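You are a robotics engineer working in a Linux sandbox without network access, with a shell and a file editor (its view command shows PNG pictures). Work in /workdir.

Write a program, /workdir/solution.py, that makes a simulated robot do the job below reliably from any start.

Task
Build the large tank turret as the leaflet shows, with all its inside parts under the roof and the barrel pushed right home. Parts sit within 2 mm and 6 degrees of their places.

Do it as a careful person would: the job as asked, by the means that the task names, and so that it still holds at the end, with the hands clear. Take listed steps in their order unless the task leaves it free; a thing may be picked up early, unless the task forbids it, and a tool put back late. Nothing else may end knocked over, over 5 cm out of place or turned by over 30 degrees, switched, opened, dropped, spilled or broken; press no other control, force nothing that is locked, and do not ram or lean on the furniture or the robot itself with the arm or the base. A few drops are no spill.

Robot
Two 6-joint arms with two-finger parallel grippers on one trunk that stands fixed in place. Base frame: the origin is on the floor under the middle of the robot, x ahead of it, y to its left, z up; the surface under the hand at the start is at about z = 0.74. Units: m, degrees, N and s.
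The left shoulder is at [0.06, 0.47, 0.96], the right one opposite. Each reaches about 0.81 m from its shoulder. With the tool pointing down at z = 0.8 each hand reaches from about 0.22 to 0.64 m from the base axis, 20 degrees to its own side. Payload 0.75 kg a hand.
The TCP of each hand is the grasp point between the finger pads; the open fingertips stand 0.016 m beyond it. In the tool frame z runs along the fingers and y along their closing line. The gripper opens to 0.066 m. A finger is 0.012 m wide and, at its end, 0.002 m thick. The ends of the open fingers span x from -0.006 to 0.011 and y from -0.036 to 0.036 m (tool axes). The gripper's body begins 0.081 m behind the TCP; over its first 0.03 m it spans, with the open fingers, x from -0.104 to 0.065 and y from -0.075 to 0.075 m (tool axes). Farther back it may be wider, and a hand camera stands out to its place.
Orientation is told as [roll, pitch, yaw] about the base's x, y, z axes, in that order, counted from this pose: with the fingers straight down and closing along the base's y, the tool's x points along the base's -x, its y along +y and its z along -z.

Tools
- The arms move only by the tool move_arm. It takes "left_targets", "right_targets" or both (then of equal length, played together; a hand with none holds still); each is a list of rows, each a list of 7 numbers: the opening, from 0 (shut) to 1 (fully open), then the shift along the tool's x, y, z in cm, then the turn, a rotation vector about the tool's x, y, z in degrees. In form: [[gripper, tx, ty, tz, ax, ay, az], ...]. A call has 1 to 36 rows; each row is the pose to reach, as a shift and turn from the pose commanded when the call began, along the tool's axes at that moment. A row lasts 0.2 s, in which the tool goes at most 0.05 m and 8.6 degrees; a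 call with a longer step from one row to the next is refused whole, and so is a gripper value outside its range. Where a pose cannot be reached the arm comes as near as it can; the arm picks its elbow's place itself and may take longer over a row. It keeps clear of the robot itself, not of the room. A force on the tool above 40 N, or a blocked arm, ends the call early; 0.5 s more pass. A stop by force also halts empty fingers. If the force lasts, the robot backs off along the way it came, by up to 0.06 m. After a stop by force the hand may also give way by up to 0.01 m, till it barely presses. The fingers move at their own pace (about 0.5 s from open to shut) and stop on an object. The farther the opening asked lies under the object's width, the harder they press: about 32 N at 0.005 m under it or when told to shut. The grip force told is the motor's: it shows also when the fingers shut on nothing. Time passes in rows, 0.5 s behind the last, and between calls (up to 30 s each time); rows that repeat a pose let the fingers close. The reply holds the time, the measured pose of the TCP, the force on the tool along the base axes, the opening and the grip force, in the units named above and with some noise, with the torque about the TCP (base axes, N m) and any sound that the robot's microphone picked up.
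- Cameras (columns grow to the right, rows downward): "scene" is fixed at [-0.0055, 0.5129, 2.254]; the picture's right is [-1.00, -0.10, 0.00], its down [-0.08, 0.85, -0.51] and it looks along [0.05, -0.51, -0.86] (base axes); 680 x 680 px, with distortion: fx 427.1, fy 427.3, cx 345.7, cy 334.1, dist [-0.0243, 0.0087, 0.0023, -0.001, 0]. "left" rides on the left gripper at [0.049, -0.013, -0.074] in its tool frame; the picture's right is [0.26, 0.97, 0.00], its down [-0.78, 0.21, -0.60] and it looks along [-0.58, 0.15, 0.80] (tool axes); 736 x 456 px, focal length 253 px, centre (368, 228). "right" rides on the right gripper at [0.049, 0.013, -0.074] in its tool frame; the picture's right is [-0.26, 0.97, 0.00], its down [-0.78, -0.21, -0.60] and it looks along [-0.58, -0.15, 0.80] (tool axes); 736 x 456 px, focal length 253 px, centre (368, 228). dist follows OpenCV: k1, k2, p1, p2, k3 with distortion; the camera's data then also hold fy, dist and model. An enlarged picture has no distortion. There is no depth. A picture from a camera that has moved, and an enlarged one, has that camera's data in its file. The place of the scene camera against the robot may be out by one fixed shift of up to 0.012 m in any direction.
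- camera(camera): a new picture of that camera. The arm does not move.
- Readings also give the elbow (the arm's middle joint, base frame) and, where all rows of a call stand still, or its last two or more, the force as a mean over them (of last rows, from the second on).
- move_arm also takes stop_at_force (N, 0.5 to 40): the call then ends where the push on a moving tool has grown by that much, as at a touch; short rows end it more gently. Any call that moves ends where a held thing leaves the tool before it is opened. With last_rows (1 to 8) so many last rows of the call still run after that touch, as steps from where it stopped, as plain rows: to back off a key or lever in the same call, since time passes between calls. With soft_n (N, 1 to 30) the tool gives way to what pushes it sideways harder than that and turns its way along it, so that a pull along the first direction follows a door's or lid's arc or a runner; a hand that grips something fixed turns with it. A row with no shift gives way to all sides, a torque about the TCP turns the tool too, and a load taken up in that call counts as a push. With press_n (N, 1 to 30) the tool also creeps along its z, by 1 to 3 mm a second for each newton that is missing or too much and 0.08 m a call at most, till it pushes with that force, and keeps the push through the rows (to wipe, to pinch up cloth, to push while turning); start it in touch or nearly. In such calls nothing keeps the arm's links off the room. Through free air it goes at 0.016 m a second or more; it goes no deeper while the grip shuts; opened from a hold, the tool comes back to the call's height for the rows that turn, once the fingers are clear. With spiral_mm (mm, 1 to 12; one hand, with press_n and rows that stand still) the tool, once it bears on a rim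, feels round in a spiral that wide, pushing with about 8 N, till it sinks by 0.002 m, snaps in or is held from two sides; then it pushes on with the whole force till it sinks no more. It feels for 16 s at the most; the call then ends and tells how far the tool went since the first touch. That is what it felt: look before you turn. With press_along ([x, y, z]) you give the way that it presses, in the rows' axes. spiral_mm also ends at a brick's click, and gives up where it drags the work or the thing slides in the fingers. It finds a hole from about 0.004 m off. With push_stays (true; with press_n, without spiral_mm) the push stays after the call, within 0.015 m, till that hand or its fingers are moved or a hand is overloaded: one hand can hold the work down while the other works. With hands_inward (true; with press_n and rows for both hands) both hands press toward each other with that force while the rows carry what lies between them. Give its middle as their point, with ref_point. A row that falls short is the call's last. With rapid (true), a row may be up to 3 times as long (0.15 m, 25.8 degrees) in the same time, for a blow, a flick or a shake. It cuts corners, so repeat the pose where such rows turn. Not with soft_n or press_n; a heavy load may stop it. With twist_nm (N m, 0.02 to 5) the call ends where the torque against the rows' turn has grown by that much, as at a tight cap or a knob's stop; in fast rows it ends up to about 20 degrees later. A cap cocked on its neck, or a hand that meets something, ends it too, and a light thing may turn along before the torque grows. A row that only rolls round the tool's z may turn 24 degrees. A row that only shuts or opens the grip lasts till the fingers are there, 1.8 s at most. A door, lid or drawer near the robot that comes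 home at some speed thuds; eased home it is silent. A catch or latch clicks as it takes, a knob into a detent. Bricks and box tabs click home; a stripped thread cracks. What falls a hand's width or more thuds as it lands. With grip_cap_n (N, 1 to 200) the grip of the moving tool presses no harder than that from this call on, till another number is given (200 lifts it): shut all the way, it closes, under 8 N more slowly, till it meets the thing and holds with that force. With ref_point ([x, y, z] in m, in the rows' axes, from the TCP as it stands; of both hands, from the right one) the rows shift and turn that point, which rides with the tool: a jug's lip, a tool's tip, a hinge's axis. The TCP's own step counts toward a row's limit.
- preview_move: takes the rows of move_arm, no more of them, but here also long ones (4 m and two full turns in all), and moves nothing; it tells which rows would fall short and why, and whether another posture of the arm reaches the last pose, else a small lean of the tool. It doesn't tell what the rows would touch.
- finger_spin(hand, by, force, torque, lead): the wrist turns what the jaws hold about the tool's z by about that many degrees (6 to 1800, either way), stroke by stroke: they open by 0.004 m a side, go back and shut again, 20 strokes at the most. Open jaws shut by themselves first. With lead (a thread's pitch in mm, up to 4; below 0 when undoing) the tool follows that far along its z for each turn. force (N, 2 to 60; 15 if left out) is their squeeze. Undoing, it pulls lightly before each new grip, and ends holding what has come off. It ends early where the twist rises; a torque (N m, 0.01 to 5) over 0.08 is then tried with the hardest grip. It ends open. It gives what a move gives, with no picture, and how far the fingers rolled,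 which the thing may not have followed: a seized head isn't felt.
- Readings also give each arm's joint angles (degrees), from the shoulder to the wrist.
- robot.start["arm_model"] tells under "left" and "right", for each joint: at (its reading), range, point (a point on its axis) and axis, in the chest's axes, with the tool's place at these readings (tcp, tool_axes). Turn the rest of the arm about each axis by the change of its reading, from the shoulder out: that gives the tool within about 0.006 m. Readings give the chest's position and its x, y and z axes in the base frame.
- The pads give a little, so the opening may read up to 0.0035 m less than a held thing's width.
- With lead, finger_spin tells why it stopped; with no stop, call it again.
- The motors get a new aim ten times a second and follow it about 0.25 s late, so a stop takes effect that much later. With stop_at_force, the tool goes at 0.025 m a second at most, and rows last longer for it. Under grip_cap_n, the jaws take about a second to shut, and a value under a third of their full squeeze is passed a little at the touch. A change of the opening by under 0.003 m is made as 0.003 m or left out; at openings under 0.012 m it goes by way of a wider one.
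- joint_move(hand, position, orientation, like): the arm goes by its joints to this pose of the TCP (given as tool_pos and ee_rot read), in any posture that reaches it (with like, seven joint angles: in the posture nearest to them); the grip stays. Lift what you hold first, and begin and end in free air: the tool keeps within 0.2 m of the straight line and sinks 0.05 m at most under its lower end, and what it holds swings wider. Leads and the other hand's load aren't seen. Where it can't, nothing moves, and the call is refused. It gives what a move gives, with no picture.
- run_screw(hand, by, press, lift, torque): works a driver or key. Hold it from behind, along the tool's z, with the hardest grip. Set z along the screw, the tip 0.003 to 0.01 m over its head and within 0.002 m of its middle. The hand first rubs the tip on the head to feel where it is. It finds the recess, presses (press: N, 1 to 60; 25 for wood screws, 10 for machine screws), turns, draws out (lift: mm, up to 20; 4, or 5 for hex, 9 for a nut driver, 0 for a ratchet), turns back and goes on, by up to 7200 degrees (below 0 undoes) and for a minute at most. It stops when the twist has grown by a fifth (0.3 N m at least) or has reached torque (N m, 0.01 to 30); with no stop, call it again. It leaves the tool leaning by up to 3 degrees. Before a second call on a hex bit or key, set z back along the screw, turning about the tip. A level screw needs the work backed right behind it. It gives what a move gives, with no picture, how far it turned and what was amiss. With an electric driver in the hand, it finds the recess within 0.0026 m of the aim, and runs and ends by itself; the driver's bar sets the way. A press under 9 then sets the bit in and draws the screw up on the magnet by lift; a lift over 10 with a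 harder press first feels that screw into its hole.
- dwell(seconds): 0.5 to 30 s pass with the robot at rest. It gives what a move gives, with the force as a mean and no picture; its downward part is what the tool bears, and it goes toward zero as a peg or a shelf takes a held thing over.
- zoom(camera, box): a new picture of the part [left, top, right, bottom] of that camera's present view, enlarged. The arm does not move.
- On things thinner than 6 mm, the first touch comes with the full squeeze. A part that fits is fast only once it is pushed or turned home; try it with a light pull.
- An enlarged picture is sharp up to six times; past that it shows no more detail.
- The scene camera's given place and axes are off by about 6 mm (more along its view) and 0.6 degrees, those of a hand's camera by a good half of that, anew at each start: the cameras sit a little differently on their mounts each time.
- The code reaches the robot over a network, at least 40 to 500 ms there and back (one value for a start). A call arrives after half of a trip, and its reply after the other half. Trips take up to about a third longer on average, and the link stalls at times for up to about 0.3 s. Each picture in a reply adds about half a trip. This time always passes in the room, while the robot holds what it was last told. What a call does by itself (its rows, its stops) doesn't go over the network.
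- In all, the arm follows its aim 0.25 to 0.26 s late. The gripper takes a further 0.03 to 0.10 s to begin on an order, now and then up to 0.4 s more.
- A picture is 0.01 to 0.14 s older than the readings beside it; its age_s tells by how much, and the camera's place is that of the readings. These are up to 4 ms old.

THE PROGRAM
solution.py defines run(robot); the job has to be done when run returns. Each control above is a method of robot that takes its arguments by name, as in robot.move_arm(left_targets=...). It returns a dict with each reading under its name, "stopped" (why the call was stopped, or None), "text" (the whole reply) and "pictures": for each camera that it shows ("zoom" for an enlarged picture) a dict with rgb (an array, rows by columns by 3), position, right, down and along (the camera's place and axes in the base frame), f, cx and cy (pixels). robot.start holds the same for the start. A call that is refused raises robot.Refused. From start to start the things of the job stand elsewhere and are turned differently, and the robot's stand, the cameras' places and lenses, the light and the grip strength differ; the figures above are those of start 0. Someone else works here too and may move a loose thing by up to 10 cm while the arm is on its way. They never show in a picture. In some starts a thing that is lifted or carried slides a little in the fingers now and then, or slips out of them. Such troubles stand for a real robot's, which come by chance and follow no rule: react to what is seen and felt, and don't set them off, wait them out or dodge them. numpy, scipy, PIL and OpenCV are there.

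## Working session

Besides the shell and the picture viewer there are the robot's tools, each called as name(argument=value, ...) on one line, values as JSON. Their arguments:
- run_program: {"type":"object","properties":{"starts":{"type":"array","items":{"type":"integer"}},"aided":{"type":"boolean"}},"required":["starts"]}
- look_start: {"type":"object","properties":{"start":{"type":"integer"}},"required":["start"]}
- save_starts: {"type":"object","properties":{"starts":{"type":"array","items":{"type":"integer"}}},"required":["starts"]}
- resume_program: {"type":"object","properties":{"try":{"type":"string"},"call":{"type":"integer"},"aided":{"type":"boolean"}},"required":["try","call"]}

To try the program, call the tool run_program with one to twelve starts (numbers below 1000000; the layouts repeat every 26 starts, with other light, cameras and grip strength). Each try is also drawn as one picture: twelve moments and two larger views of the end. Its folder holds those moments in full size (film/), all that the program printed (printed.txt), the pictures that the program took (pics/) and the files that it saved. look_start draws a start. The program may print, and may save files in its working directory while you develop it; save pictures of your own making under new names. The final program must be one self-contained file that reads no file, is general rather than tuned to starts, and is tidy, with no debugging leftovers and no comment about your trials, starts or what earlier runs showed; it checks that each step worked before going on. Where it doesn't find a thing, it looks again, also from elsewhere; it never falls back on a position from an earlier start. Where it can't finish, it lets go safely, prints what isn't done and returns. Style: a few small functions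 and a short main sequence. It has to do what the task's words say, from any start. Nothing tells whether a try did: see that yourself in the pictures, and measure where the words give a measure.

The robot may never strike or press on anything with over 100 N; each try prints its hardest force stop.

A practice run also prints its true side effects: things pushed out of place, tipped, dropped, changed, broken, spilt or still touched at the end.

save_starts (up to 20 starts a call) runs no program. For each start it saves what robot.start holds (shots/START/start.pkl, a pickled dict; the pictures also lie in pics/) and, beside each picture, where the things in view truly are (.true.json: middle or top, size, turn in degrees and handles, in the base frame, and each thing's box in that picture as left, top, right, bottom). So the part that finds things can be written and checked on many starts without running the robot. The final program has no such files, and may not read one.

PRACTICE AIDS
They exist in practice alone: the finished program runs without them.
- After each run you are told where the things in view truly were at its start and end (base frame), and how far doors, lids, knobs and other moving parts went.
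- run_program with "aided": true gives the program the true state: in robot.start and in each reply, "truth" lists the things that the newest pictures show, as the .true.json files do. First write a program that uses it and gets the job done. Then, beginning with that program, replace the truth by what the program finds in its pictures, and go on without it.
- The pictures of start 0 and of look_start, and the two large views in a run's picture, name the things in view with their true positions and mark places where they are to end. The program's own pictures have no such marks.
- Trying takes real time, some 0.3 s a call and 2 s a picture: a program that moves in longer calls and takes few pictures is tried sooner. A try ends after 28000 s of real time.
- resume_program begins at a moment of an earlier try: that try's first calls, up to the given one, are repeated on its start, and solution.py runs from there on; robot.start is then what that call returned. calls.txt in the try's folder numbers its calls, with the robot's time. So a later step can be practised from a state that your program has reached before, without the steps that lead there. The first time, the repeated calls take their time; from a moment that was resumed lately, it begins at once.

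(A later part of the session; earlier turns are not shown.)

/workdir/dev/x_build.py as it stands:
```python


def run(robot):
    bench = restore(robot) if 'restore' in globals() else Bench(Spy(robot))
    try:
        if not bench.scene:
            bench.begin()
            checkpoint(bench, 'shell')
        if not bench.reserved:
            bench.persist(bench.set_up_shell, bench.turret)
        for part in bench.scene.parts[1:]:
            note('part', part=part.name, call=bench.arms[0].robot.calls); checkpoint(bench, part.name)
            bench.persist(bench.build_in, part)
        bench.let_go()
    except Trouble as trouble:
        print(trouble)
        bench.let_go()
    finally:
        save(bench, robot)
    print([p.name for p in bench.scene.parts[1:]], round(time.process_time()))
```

View /workdir/pics/sheet.png

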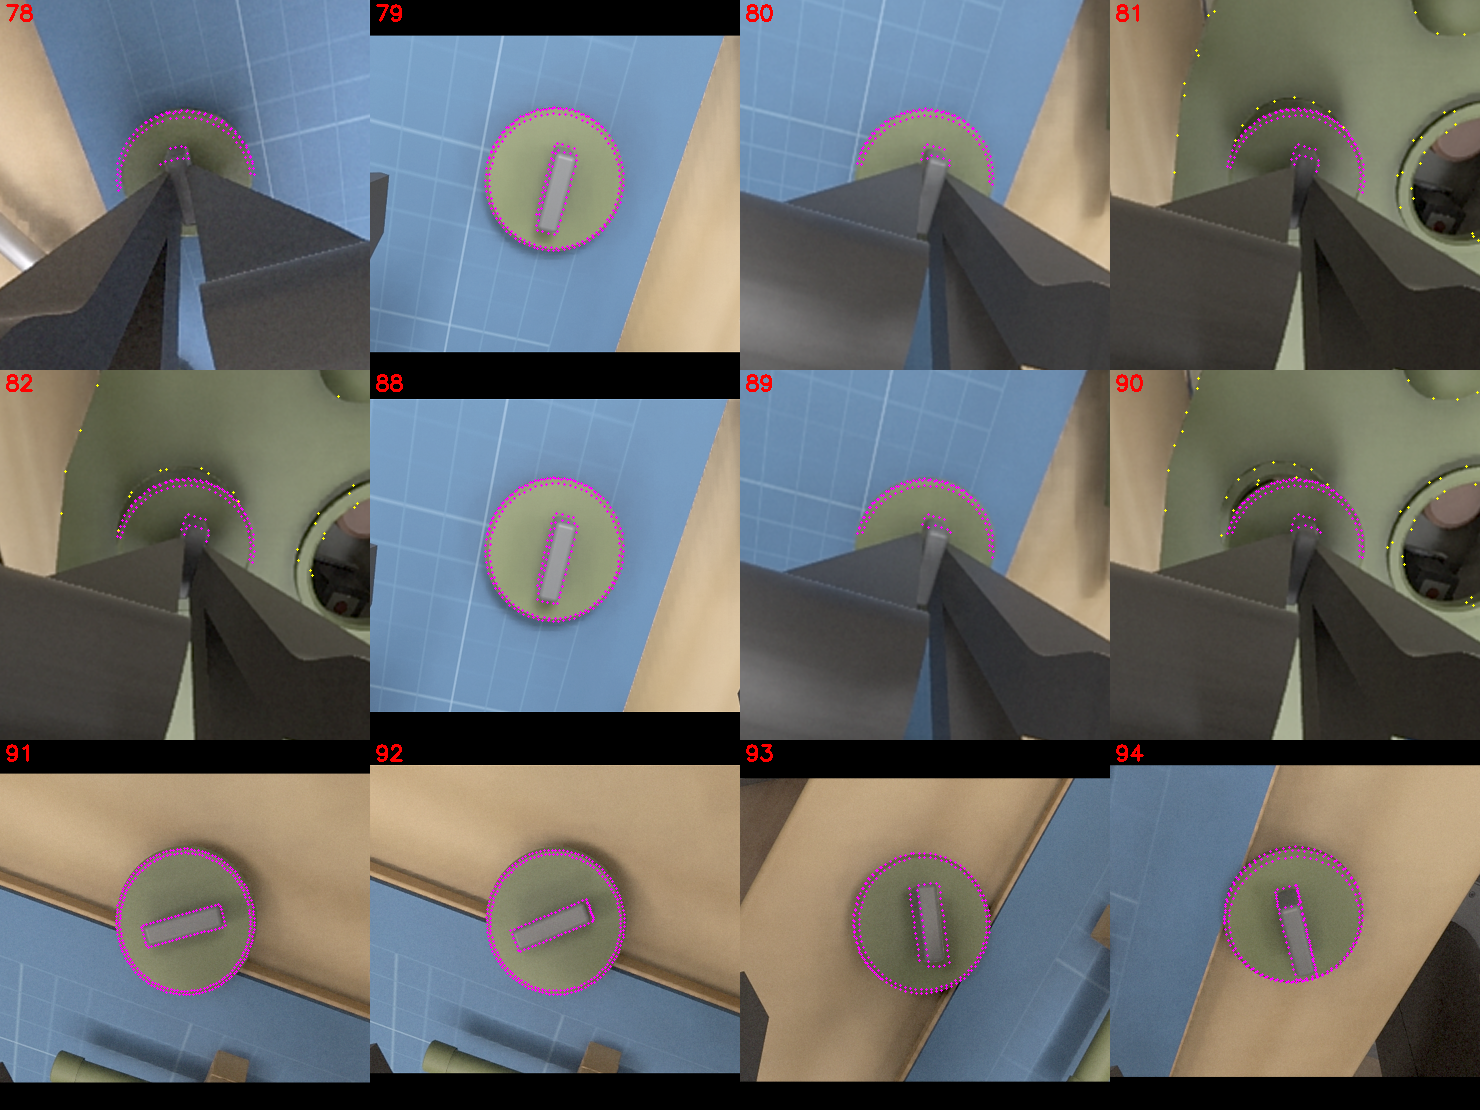

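```bash
cd /workdir; wc -l src/*.py dev/logger.py dev/x_build.py; cat src/a_geom.py src/b_shapes.py
```

```text
  144 src/a_geom.py
  179 src/b_shapes.py
  262 src/c_vision.py
  201 src/d_arm.py
  137 src/e_scene.py
  113 src/e_scene2.py
  395 src/f_bench.py
   58 dev/logger.py
   20 dev/x_build.py
 1509 total
"""Builds the large tank turret of the leaflet with two arms and their hand cameras.

Lengths are in millimetres, angles in degrees, and poses are 4 x 4 matrices in the base frame.
"""
import copy
import itertools

import cv2
import numpy as np
from scipy.ndimage import maximum_filter1d
from scipy.optimize import least_squares
from scipy.spatial.transform import Rotation

# ---------------------------------------------------------------- poses and meshes

X, Y, Z = np.eye(3)
inv = np.linalg.inv
norm = np.linalg.norm


class Trouble(Exception):
    """A step did not work out."""


def best(found):
    """Of some (thing, score) pairs, the one with the highest score."""
    return max(found, key=lambda pair: pair[1])


def unit(v):
    return v / np.maximum(norm(v, axis=-1, keepdims=True), 1e-9)


def pose(axes=np.eye(3), place=(0, 0, 0)):
    T = np.eye(4)
    T[:3, :3], T[:3, 3] = axes, place
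    return T


def shift(x=0, y=0, z=0):
    return pose(place=(x, y, z))


def turn(axis, degrees=1):
    return pose(Rotation.from_rotvec(np.multiply(axis, degrees), degrees=True).as_matrix())


def motion(x):
    """The pose with rotation vector x[:3] and shift x[3:]."""
    return shift(*x[3:]) @ turn(x[:3])


def upright(up):
    """The least turn that makes a direction point up."""
    return pose(Rotation.align_vectors([Z], [up])[0].as_matrix())


def rotation_vector(T):
    return Rotation.from_matrix(T[:3, :3]).as_rotvec(degrees=True)


def apply(T, points):
    return points @ T[:3, :3].T + T[:3, 3]


def apply_each(poses, points):
    return points @ np.swapaxes(poses[:, :3, :3], 1, 2) + poses[:, None, :3, 3]


def lathe(profile, paint, at=np.eye(4), sides=24):
    """A turned body; its (radius, height) profile runs outward, upward and inward."""
    a = np.radians(np.arange(sides) * 360 / sides)
    return apply(at, np.array([np.c_[r * np.cos(a), r * np.sin(a), np.full(sides, z)] for r, z in profile])), paint


def prism(outline, profile, paint):
    """A body over a convex outline; its profile holds (outset, height), with outset None for the middle."""
    outline = np.array(outline, float)
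    after = unit(np.roll(outline, -1, 0) - outline) @ [[0, -1], [1, 0]]
    before = np.roll(after, 1, 0)
    mitre = (after + before) / (1 + (after * before).sum(1))[:, None]
    rings = [0 * outline + outline.mean(0) if d is None else outline + d * mitre for d, _ in profile]
    return np.array([np.c_[ring, np.full(len(ring), z)] for ring, (_, z) in zip(rings, profile)]), paint


def oblong(x0, x1, y0, y1):
    return [(x0, y0), (x1, y0), (x1, y1), (x0, y1)]


def box(x0, x1, y0, y1, z0, z1, paint, at=np.eye(4)):
    rings, _ = prism(oblong(x0, x1, y0, y1), [(None, z0), (0, z0), (0, z1), (None, z1)], paint)
    return apply(at, rings), paint


class Mesh:
    """Painted four-cornered faces and the edges between them, made of bodies given as stacks of rings."""

    def __init__(self, *bodies):
        self.bodies, faces, paints, edges, sides = bodies, [], [], [], []
        for rings, paint in bodies:
            ahead = np.roll(rings, -1, 1)
            bands, n = len(rings) - 1, rings.shape[1]
            index = len(paints) + np.arange(bands * n).reshape(bands, n)
            faces.append(np.stack([rings[:-1], ahead[:-1], ahead[1:], rings[1:]], 2).reshape(-1, 4, 3))
            paints += list(np.repeat(np.broadcast_to(paint, bands), n))
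            for end, axis in ((ahead[:-1], 0), (rings[1:], 1)):
                edges.append(np.stack([rings[:-1], end], 2).reshape(-1, 2, 3))
                sides.append(np.c_[index.ravel(), np.roll(index, 1, axis).ravel()])
        self.faces, self.paints = np.concatenate(faces), np.array(paints)
        self.edges, self.sides = np.concatenate(edges), np.concatenate(sides)
        self.normals = unit(np.cross(self.faces[:, 2] - self.faces[:, 0], self.faces[:, 3] - self.faces[:, 1]))
        a, b = self.sides.T
        self.marked = ((self.normals[a] * self.normals[b]).sum(1) < .8) | (self.paints[a] != self.paints[b])
        self.corners = np.unique(self.faces.reshape(-1, 3).round(2), axis=0)
        self.middle = (self.corners.min(0) + self.corners.max(0)) / 2
        self.radius = norm(self.corners - self.middle, axis=1).max()

    def points(self, step):
        """The corners, and points about a step apart along the long edges."""
        long = self.edges[norm(self.edges[:, 1] - self.edges[:, 0], axis=1) > step]
        points = np.concatenate([self.corners] + [np.linspace(a, b, int(norm(b - a) / step) + 2) for a, b in long])
        return points[np.unique((3 * points / step).round(), axis=0, return_index=True)[1]]

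    def joined(self, other, T):
        return Mesh(*self.bodies, *[(apply(T, rings), paint) for rings, paint in other.bodies])


def first_hit(faces, rays):
    """Depth and index of the face that each ray from the origin meets first; index -1 for none."""
    normals = np.cross(faces[:, 2] - faces[:, 0], faces[:, 3] - faces[:, 1])
    offsets = (normals * faces[:, 0]).sum(1)
    front = np.flatnonzero(offsets < 0)
    walls = np.cross(faces[front], np.roll(faces[front], -1, 1)).astype('f4')
    rays = rays.astype('f4')
    inside = np.ones((len(rays), len(front)), bool)
    for k in range(4):
        inside &= rays @ walls[:, k].T <= 1e-4
    ray, face = np.nonzero(inside)
    face = front[face]
    reach = offsets[face] / np.minimum((rays[ray] * normals[face]).sum(1), -1e-9)
    order = np.argsort(-reach)
    depth, index = np.full(len(rays), np.inf), np.full(len(rays), -1)
    depth[ray[order]], index[ray[order]] = reach[order], face[order]
    return depth, index


# ---------------------------------------------------------------- the kit, the board and the hand

GREEN, BROWN, BRASS, RED, BLACK, GREY, WHITE, STEEL, WOOD, BLUE, ANY = range(11)
ALONG_X, ALONG_Y, DOWN = turn(Y, 90), turn(X, -90), turn(Y, 180)
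TABLE, BOARD_TOP, BOARD_HALF, GRID = 740, 748, np.array([150, 400]), 50
RIM = [(87.5, 25.1), (78.5, 38.5), (61.5, 50.2), (34.8, 59.4), (-1.1, 61.5), (-31.8, 55.4), (-59.2, 47.2),
       (-78.6, 36.5), (-87.5, 19.1)]
RIM += [(x, -y) for x, y in RIM[::-1]]
LARGE = 60
RACK_AT, RADIO_AT, BREECH_AT, PEGS_AT = (-54.3, 0), (28, 36.4), (41.4, 0), [(-14, 30), (-14, -30)]
CUPOLA_AT, HATCH_AT = (-2.2, 27.1), (5.8, -27.9)
BORE = shift(126.5, 0, 26.5) @ ALONG_X


def rod(radius, z0, z1, paint, at=np.eye(4), sides=12):
    return lathe([(0, z0), (radius, z0), (radius, z1), (0, z1)], paint, at, sides)


def frame(x, y, a, b):
    return prism(oblong(x - a, x + a, y - b, y + b), [(.3, 4), (2.1, 4), (2.1, 10.5), (1.8, 10.5), (.3, 8.5), (.3, 4)], GREY)


def ring(at, inner, outer):
    return lathe([(inner, 3), (outer, 3), (outer, 6.3), (inner + 1, 6.3), (inner, 5), (inner, 3)], GREEN, shift(*at))


SHELL = Mesh(
    prism(RIM, [(None, 0), (2.4, 0), (5.6, 10), (4.7, 20), (2.4, 35), (0, 50), (-3.3, 50), (1.4, 20), (-3.7, 4), (None, 4)],
          [GREEN] * 6 + [WHITE] * 3),
    frame(*RACK_AT, 13, 28), frame(*RADIO_AT, 15, 8), frame(*BREECH_AT, 20, 10),
    *[lathe([(0, 4), (3, 4), (3, 14.7), (1.8, 16), (0, 16)], GREY, shift(*at), 12) for at in PEGS_AT],
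    box(88, 94.5, -24, 24, 0, 46.5, GREEN), box(94.5, 103, -24, 24, 0, 7.5, GREEN),
    *[box(94.5, 100.5, y, y + 3.7, 7.5, 39, GREEN) for y in (-24, 20.3)],
    *[box(100.5, 103, y, y + 11, 7.5, 39, GREEN) for y in (-24, 13)])
ROOF = Mesh(
    prism(RIM, [(None, -6), (-5.2, -6), (-3.2, 0), (0, 0), (0, 3), (None, 3)], [GREY] * 2 + [GREEN] * 3),
    ring(CUPOLA_AT, 18.3, 23), ring(HATCH_AT, 13.3, 17.3),
    *[lathe([(0, 3), (11, 3), (11, 13.5), (10, 15.3), (6, 17.1), (0, 17.7)], GREEN, shift(x), 16) for x in (-46.2, -69.3)],
    *[rod(4.5, 3, 6.4, GREEN, shift(53.2, y)) for y in (-24, 24)])
RADIO = Mesh(box(-15, 15, -8, 8, 0, 27, GREY), box(-12, 12, -5, 5, 27, 27.1, WHITE),
             *[rod(2.4, 27.1, 27.4, RED, shift(x), 8) for x in (-7.5, 0, 7.5)])
RACK = Mesh(box(-13, 13, -28, 28, 0, 10, WHITE), *[box(-12.9, 12.9, y - 1.5, y + 1.5, 10, 30, WHITE) for y in (-18, 18)],
            *[rod(4, -28, 28, [ANY, BRASS, ANY], shift(x, 0, z) @ ALONG_Y) for x in (-8.6, 0, 8.6) for z in (15, 24)])
SEAT = Mesh(lathe([(0, 10), (3, 10), (3, 1.5), (4.5, 0), (8, 0), (8, 14), (9.2, 14), (11, 15.8), (11, 24.2), (9.2, 26), (0, 26)],
                  [GREY] * 5 + [BROWN] * 5))
BREECH = Mesh(box(-20, 20, -10, 10, 0, 21.7, GREY), box(-33.6, -5, -12, 12, 12.6, 37, STEEL),
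              box(-26.5, -12, -7, 7, 37, 37.1, GREY), rod(8, -5, 38, GREY, shift(z=28) @ ALONG_X, 24))
CUPOLA = Mesh(lathe([(15, -6), (16.8, -6), (18, -4.7), (18, 0), (23, 0), (23, 16), (16.3, 16), (15, 14.7), (15, 0), (15, -6)],
                    [GREY] * 3 + [GREEN] * 5 + [GREY], sides=30),
              *[box(22, 23.4, -4, 4, 9, 11, BLACK, turn(Z, a)) for a in range(0, 360, 60)])
WIDE_HATCH = Mesh(lathe([(0, -6), (13.5, -6), (14.7, -4.7), (14.7, 0), (21, 0), (21, 2), (6.5, 3.6), (6.5, 13.5),
                         (5, 15), (0, 15)], [GREY] * 3 + [GREEN] * 6))
SMALL_HATCH = Mesh(lathe([(0, -6), (11.8, -6), (13, -4.7), (13, 0), (17, 0), (17, 2), (16, 3), (0, 3)], [GREY] * 3 + [GREEN] * 4),
                   box(-9.3, 9.3, -2.5, 2.5, 3, 12.8, GREY))
MANTLET = Mesh(box(0, 5, -20, 20, 0, 38, GREEN),
               lathe([(0, 5), (11, 5), (11, 31.5), (6.3, 31.5), (4.65, 30), (4.65, 7), (0, 7)], GREEN, shift(z=19) @ ALONG_X))
BARREL = Mesh(lathe([(0, -25), (3.3, -25), (4.5, -23.8), (4.5, 0), (6.6, 0), (4.3, 205), (4.8, 205), (4.8, 212), (0, 212)],
                    [STEEL] * 3 + [GREEN] * 5, sides=16))
SITE = Mesh(*[prism(RIM, [(None, 0), (d, 0), (d, 50), (None, 50)], GREEN) for d in (14, 0, -15)], box(80, 138, -32, 32, 0, 50, GREEN))
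FINGERTIP, FULL_OPEN = 16.5, 66
FINGER = [(-55, -32, 29, 6.5, 25), (-42, -25, 25, 6, 25), (-26, -16.7, 16.8, 4, 19.3), (FINGERTIP, -1.4, 8.4, 0, 1.9)]


def fingers(opening, sections=FINGER):
    """Both fingers in the tool frame, from sections (z, back, front, inner face, outer face)."""
    bodies = []
    for side in (1, -1):
        rings = [np.c_[oblong(x0, x1, *sorted(side * (opening / 2 + np.array([y0, y1])))), [z] * 4]
                 for z, x0, x1, y0, y1 in sections]
        bodies.append((np.array([0 * rings[0] + rings[0].mean(0), *rings, 0 * rings[0] + rings[-1].mean(0)]), BLACK))
    return Mesh(*bodies)


FINGER_POINTS = fingers(.2).points(5)
BODY_POINTS = Mesh(box(-108, 69, -79, 79, -110, -77, BLACK), box(-36, 78, -40, 40, -77, -57, BLACK),
                   box(-36, 33, -79, 79, -77, -55, BLACK)).points(16)


def hand_points(openings):
    """Points of the hand in the tool frame, for each of some openings."""
    spread = np.r_[np.sign(FINGER_POINTS * Y), 0 * BODY_POINTS] / 2
    return np.r_[FINGER_POINTS, BODY_POINTS] + np.multiply.outer(np.minimum(openings, FULL_OPEN), spread)


# Fixed on the board, in its frame: the cradle's four blocks, the mantlet's stand, the barrel's notched rests and the label.
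FITTINGS = [(-24, -11, 29, 69, 9), (121, 134, 29, 69, 9), (35, 75, 144, 158, 9), (35, 75, -62, -48, 9),
            (-66, -14, -131, -114, 14), (-49, -30, -151, -137, 14),
            *[(x0, x1, y, y + 16, z) for y in (-103, -239) for x0, x1, z in ((-125, -120, 18), (-120, -104, 10.5), (-104, -99, 18))],
            (-149, -131, 214, 378, 0)]
BOARD = Mesh(box(-150, 150, -400, 400, -8, 0, BLUE), *[box(x0, x1, y0, y1, -1, z, WOOD) for x0, x1, y0, y1, z in FITTINGS])
LEAFLET = Mesh(*[box(165 + z / 2.75, 400, -240, 195, 0, z + 30, WHITE) for z in range(40, 265, 30)])  # room left for it
TRUNK = Mesh(box(0, 175, -700, 700, 0, 850, BLACK))  # room left for the plate that the arms stand on, in the base frame
LEANS, ROUND = (0, 8, -8, 16, -16, 25, -25, 34, -34, 43, -43, 52, -52), range(0, 360, 20)
FLIPS = LEANS + tuple(sign * a for a in (65, 90, 102, 115, 135, 180) for sign in (1, -1))


def grips(width, at, past, headings=(0, 180), leans=LEANS, cost=0):
    """Tool poses that hold a part round the origin of `at`, with the fingertips that far past it."""
    return [(at @ turn(Z, heading) @ turn(Y, -lean) @ DOWN @ shift(-3.5, 0, past - FINGERTIP), width, cost)
            for heading in headings for lean in leans]


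def wall_grips(a, b):
    """Grips on the shell's wall between two of its corners; they cost more where the shell would swing in them."""
    at = shift(*(a + b) / 2) @ turn(Z, np.degrees(np.arctan2(*(a - b)[1::-1])))
    return grips(6, at @ turn(X, 9), 10, cost=abs(at[:3, 0] @ at[:3, 3]) / 12)


def closes_freely(points, grip, width):
    """Whether the fingers come down to that width without meeting any of a part's points."""
    x, y, z = apply(inv(grip), points).T
    back, front, inner = (np.interp(z, np.array(FINGER)[:, 0], edge) for edge in np.array(FINGER)[:, 1:4].T)
    return not ((z < FINGERTIP + .3) & (x > back - 1.2) & (x < front + 1.2) & (np.abs(y) > width / 2 + inner + 1.2)).any()


class Part:
    """A thing of the kit: its place in the turret, how it may lie and be held, and where it is now.

    `turns` counts the ways round that it fits, `sink` is how deep it goes in, and `ups` point up when it lies at rest."""

    def __init__(self, name, mesh, colours, place, turns, sink, ups, holds):
        self.name, self.mesh, self.colours, self.turns, self.sink = name, mesh, colours, turns, sink
        self.places = np.array([place @ turn(Z, a) for a in np.arange(0, 360, 360 / turns)])
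        self.rests = [upright(up) for up in unit(np.array(ups, float))]
        fine = mesh.points(2)
        holds = [hold for hold in holds if mesh.radius > LARGE or closes_freely(fine, *hold[:2])]
        self.grips, self.widths, self.costs = map(np.array, zip(*holds))
        self.points, self.pose = mesh.points(6), None

    def shun(self, k):
        """Makes a grip that has failed, and those like it, dearer."""
        self.costs = self.costs + 3 / (1 + np.array([gap(grip, self.grips[k], 30) for grip in self.grips]) / 10)

    def laid_flat(self, T):
        """The pose in which the part would lie on level ground that is nearest to a given one."""
        ups = np.array([(T @ inv(self.places[0]) @ place @ inv(rest))[:3, 2] for place in self.places for rest in self.rests])
        middle = shift(*apply(T, self.mesh.middle))
        return middle @ upright(ups[ups[:, 2].argmax()]) @ inv(middle) @ T


def kit():
    """The parts in the leaflet's order."""
    return [
        Part('shell', SHELL, [GREEN, WHITE], np.eye(4), 1, 0, [Z],
             [g for a, b in zip(RIM[2:15], RIM[3:16]) for g in wall_grips(np.r_[a, 40], np.r_[b, 40])]),
        Part('rack', RACK, [BRASS, WHITE], shift(*RACK_AT, 4), 2, 6.5, [Z, X, Y, -Z],
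             grips(25.5, shift(z=25), 4.5, (90, 270)) + grips(56, shift(z=20), 5, leans=FLIPS, cost=2)),
        Part('radio', RADIO, [GREY, RED, WHITE], shift(*RADIO_AT, 4), 2, 6.5, [Z, Y, X, -Z],
             grips(16, shift(z=21), 3.5, leans=FLIPS) + grips(30, shift(z=21), 3.5, (90, 270), FLIPS)),
        *[Part('seat', SEAT, [BROWN, GREY], shift(*at, 4), 18, 12, [Z, (1, 0, .19), (1, 0, -1.1), -Z],
               grips(22, shift(z=20), 5, ROUND, FLIPS)
               + grips(26, shift(z=13) @ turn(X, 90), 4, [0], range(0, 360, 20), cost=6)) for at in PEGS_AT],
        Part('breech', BREECH, [BLACK, GREY, WHITE], shift(*BREECH_AT, 4), 1, 6.5, [Z, Y, -Y, -Z],
             grips(24, shift(-12, 0, 29), 7)
             + [g for a in (90, -90) for g in grips(37, shift(-12, 0, 18.5) @ turn(X, a), 5)]
             + grips(40, shift(z=5), 3, (90, 270), [sign * a for a in range(95, 150, 10) for sign in (1, -1)], cost=3)
             + [g for a in range(-130, 131, 20) for g in grips(16, shift(28, 0, 28) @ turn(X, a), 4, leans=LEANS[:9], cost=2)]),
        Part('mantlet', MANTLET, [GREEN], shift(95, 0, 7.5), 1, 32, [(-.285, 0, 1), X, Z, (-.33, 1, 0), (-.33, -1, 0)],
             grips(22, shift(21, 0, 19), 6, leans=FLIPS)
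             + [g for a in (-90, -45, -20, 20, 45, 90) for g in grips(22, shift(21, 0, 19) @ turn(X, a), 6, leans=LEANS[:7], cost=2)]
             + grips(40, shift(2.5, 0, 30), 5, leans=FLIPS, cost=3)
             + [g for y in (-14, 14) for g in grips(5, shift(2.5, y, 33), 4, (90, 270), cost=3)]),
        Part('roof', ROOF, [GREEN], shift(z=50), 1, 6, [Z],
             grips(24.5, shift(2.2, -2.7, 3) @ turn(Z, 8.3), 6, leans=LEANS[:9])
             + grips(22, shift(-46.2, 0, 10), 5.5, (0, 30, 150, 180, 210, 330), cost=4)),
        Part('small hatch', SMALL_HATCH, [GREEN], shift(*HATCH_AT, 56.4), 2, 6, [Z, (1, 0, -1.3), (0, 1, -1.5)],
             grips(5, shift(z=9), 4) + grips(18.6, shift(z=9), 4, (90, 270), cost=.5) + grips(5, shift(z=10.5), 3.5, cost=1)
             + grips(34, shift(z=1), 3, range(0, 360, 30), FLIPS, cost=2)),
        Part('cupola', CUPOLA, [GREEN], shift(*CUPOLA_AT, 56.5), 6, 6, [Z, X, -Z],
             [g for lean in FLIPS  # leaning ahead shows the slots
              for g in grips(46, shift(z=9), 6, range(0, 360, 15), [lean], cost=2 * (lean < 0))]),
        Part('wide hatch', WIDE_HATCH, [GREEN], shift(*CUPOLA_AT, 72.6), 18, 6, [Z, (1, 0, -1.3)],
             grips(13, shift(z=10), 4.5, ROUND) + grips(13, shift(z=11.5), 4, ROUND, cost=1)
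             + grips(42, shift(z=1), 3, (0, 180), FLIPS[7:], cost=2)),
        Part('barrel', BARREL, [GREEN], BORE, 36, 25, [(-1, 0, -.01)],
             [g for heading, cost in ((180, 0), (0, 20)) for a in range(-30, 31, 10)  # the first heading shows the spigot
              for g in grips(12.3, shift(z=45) @ turn(Z, a) @ turn(Y, -90), 4, [heading], LEANS[:11], cost)])]
```

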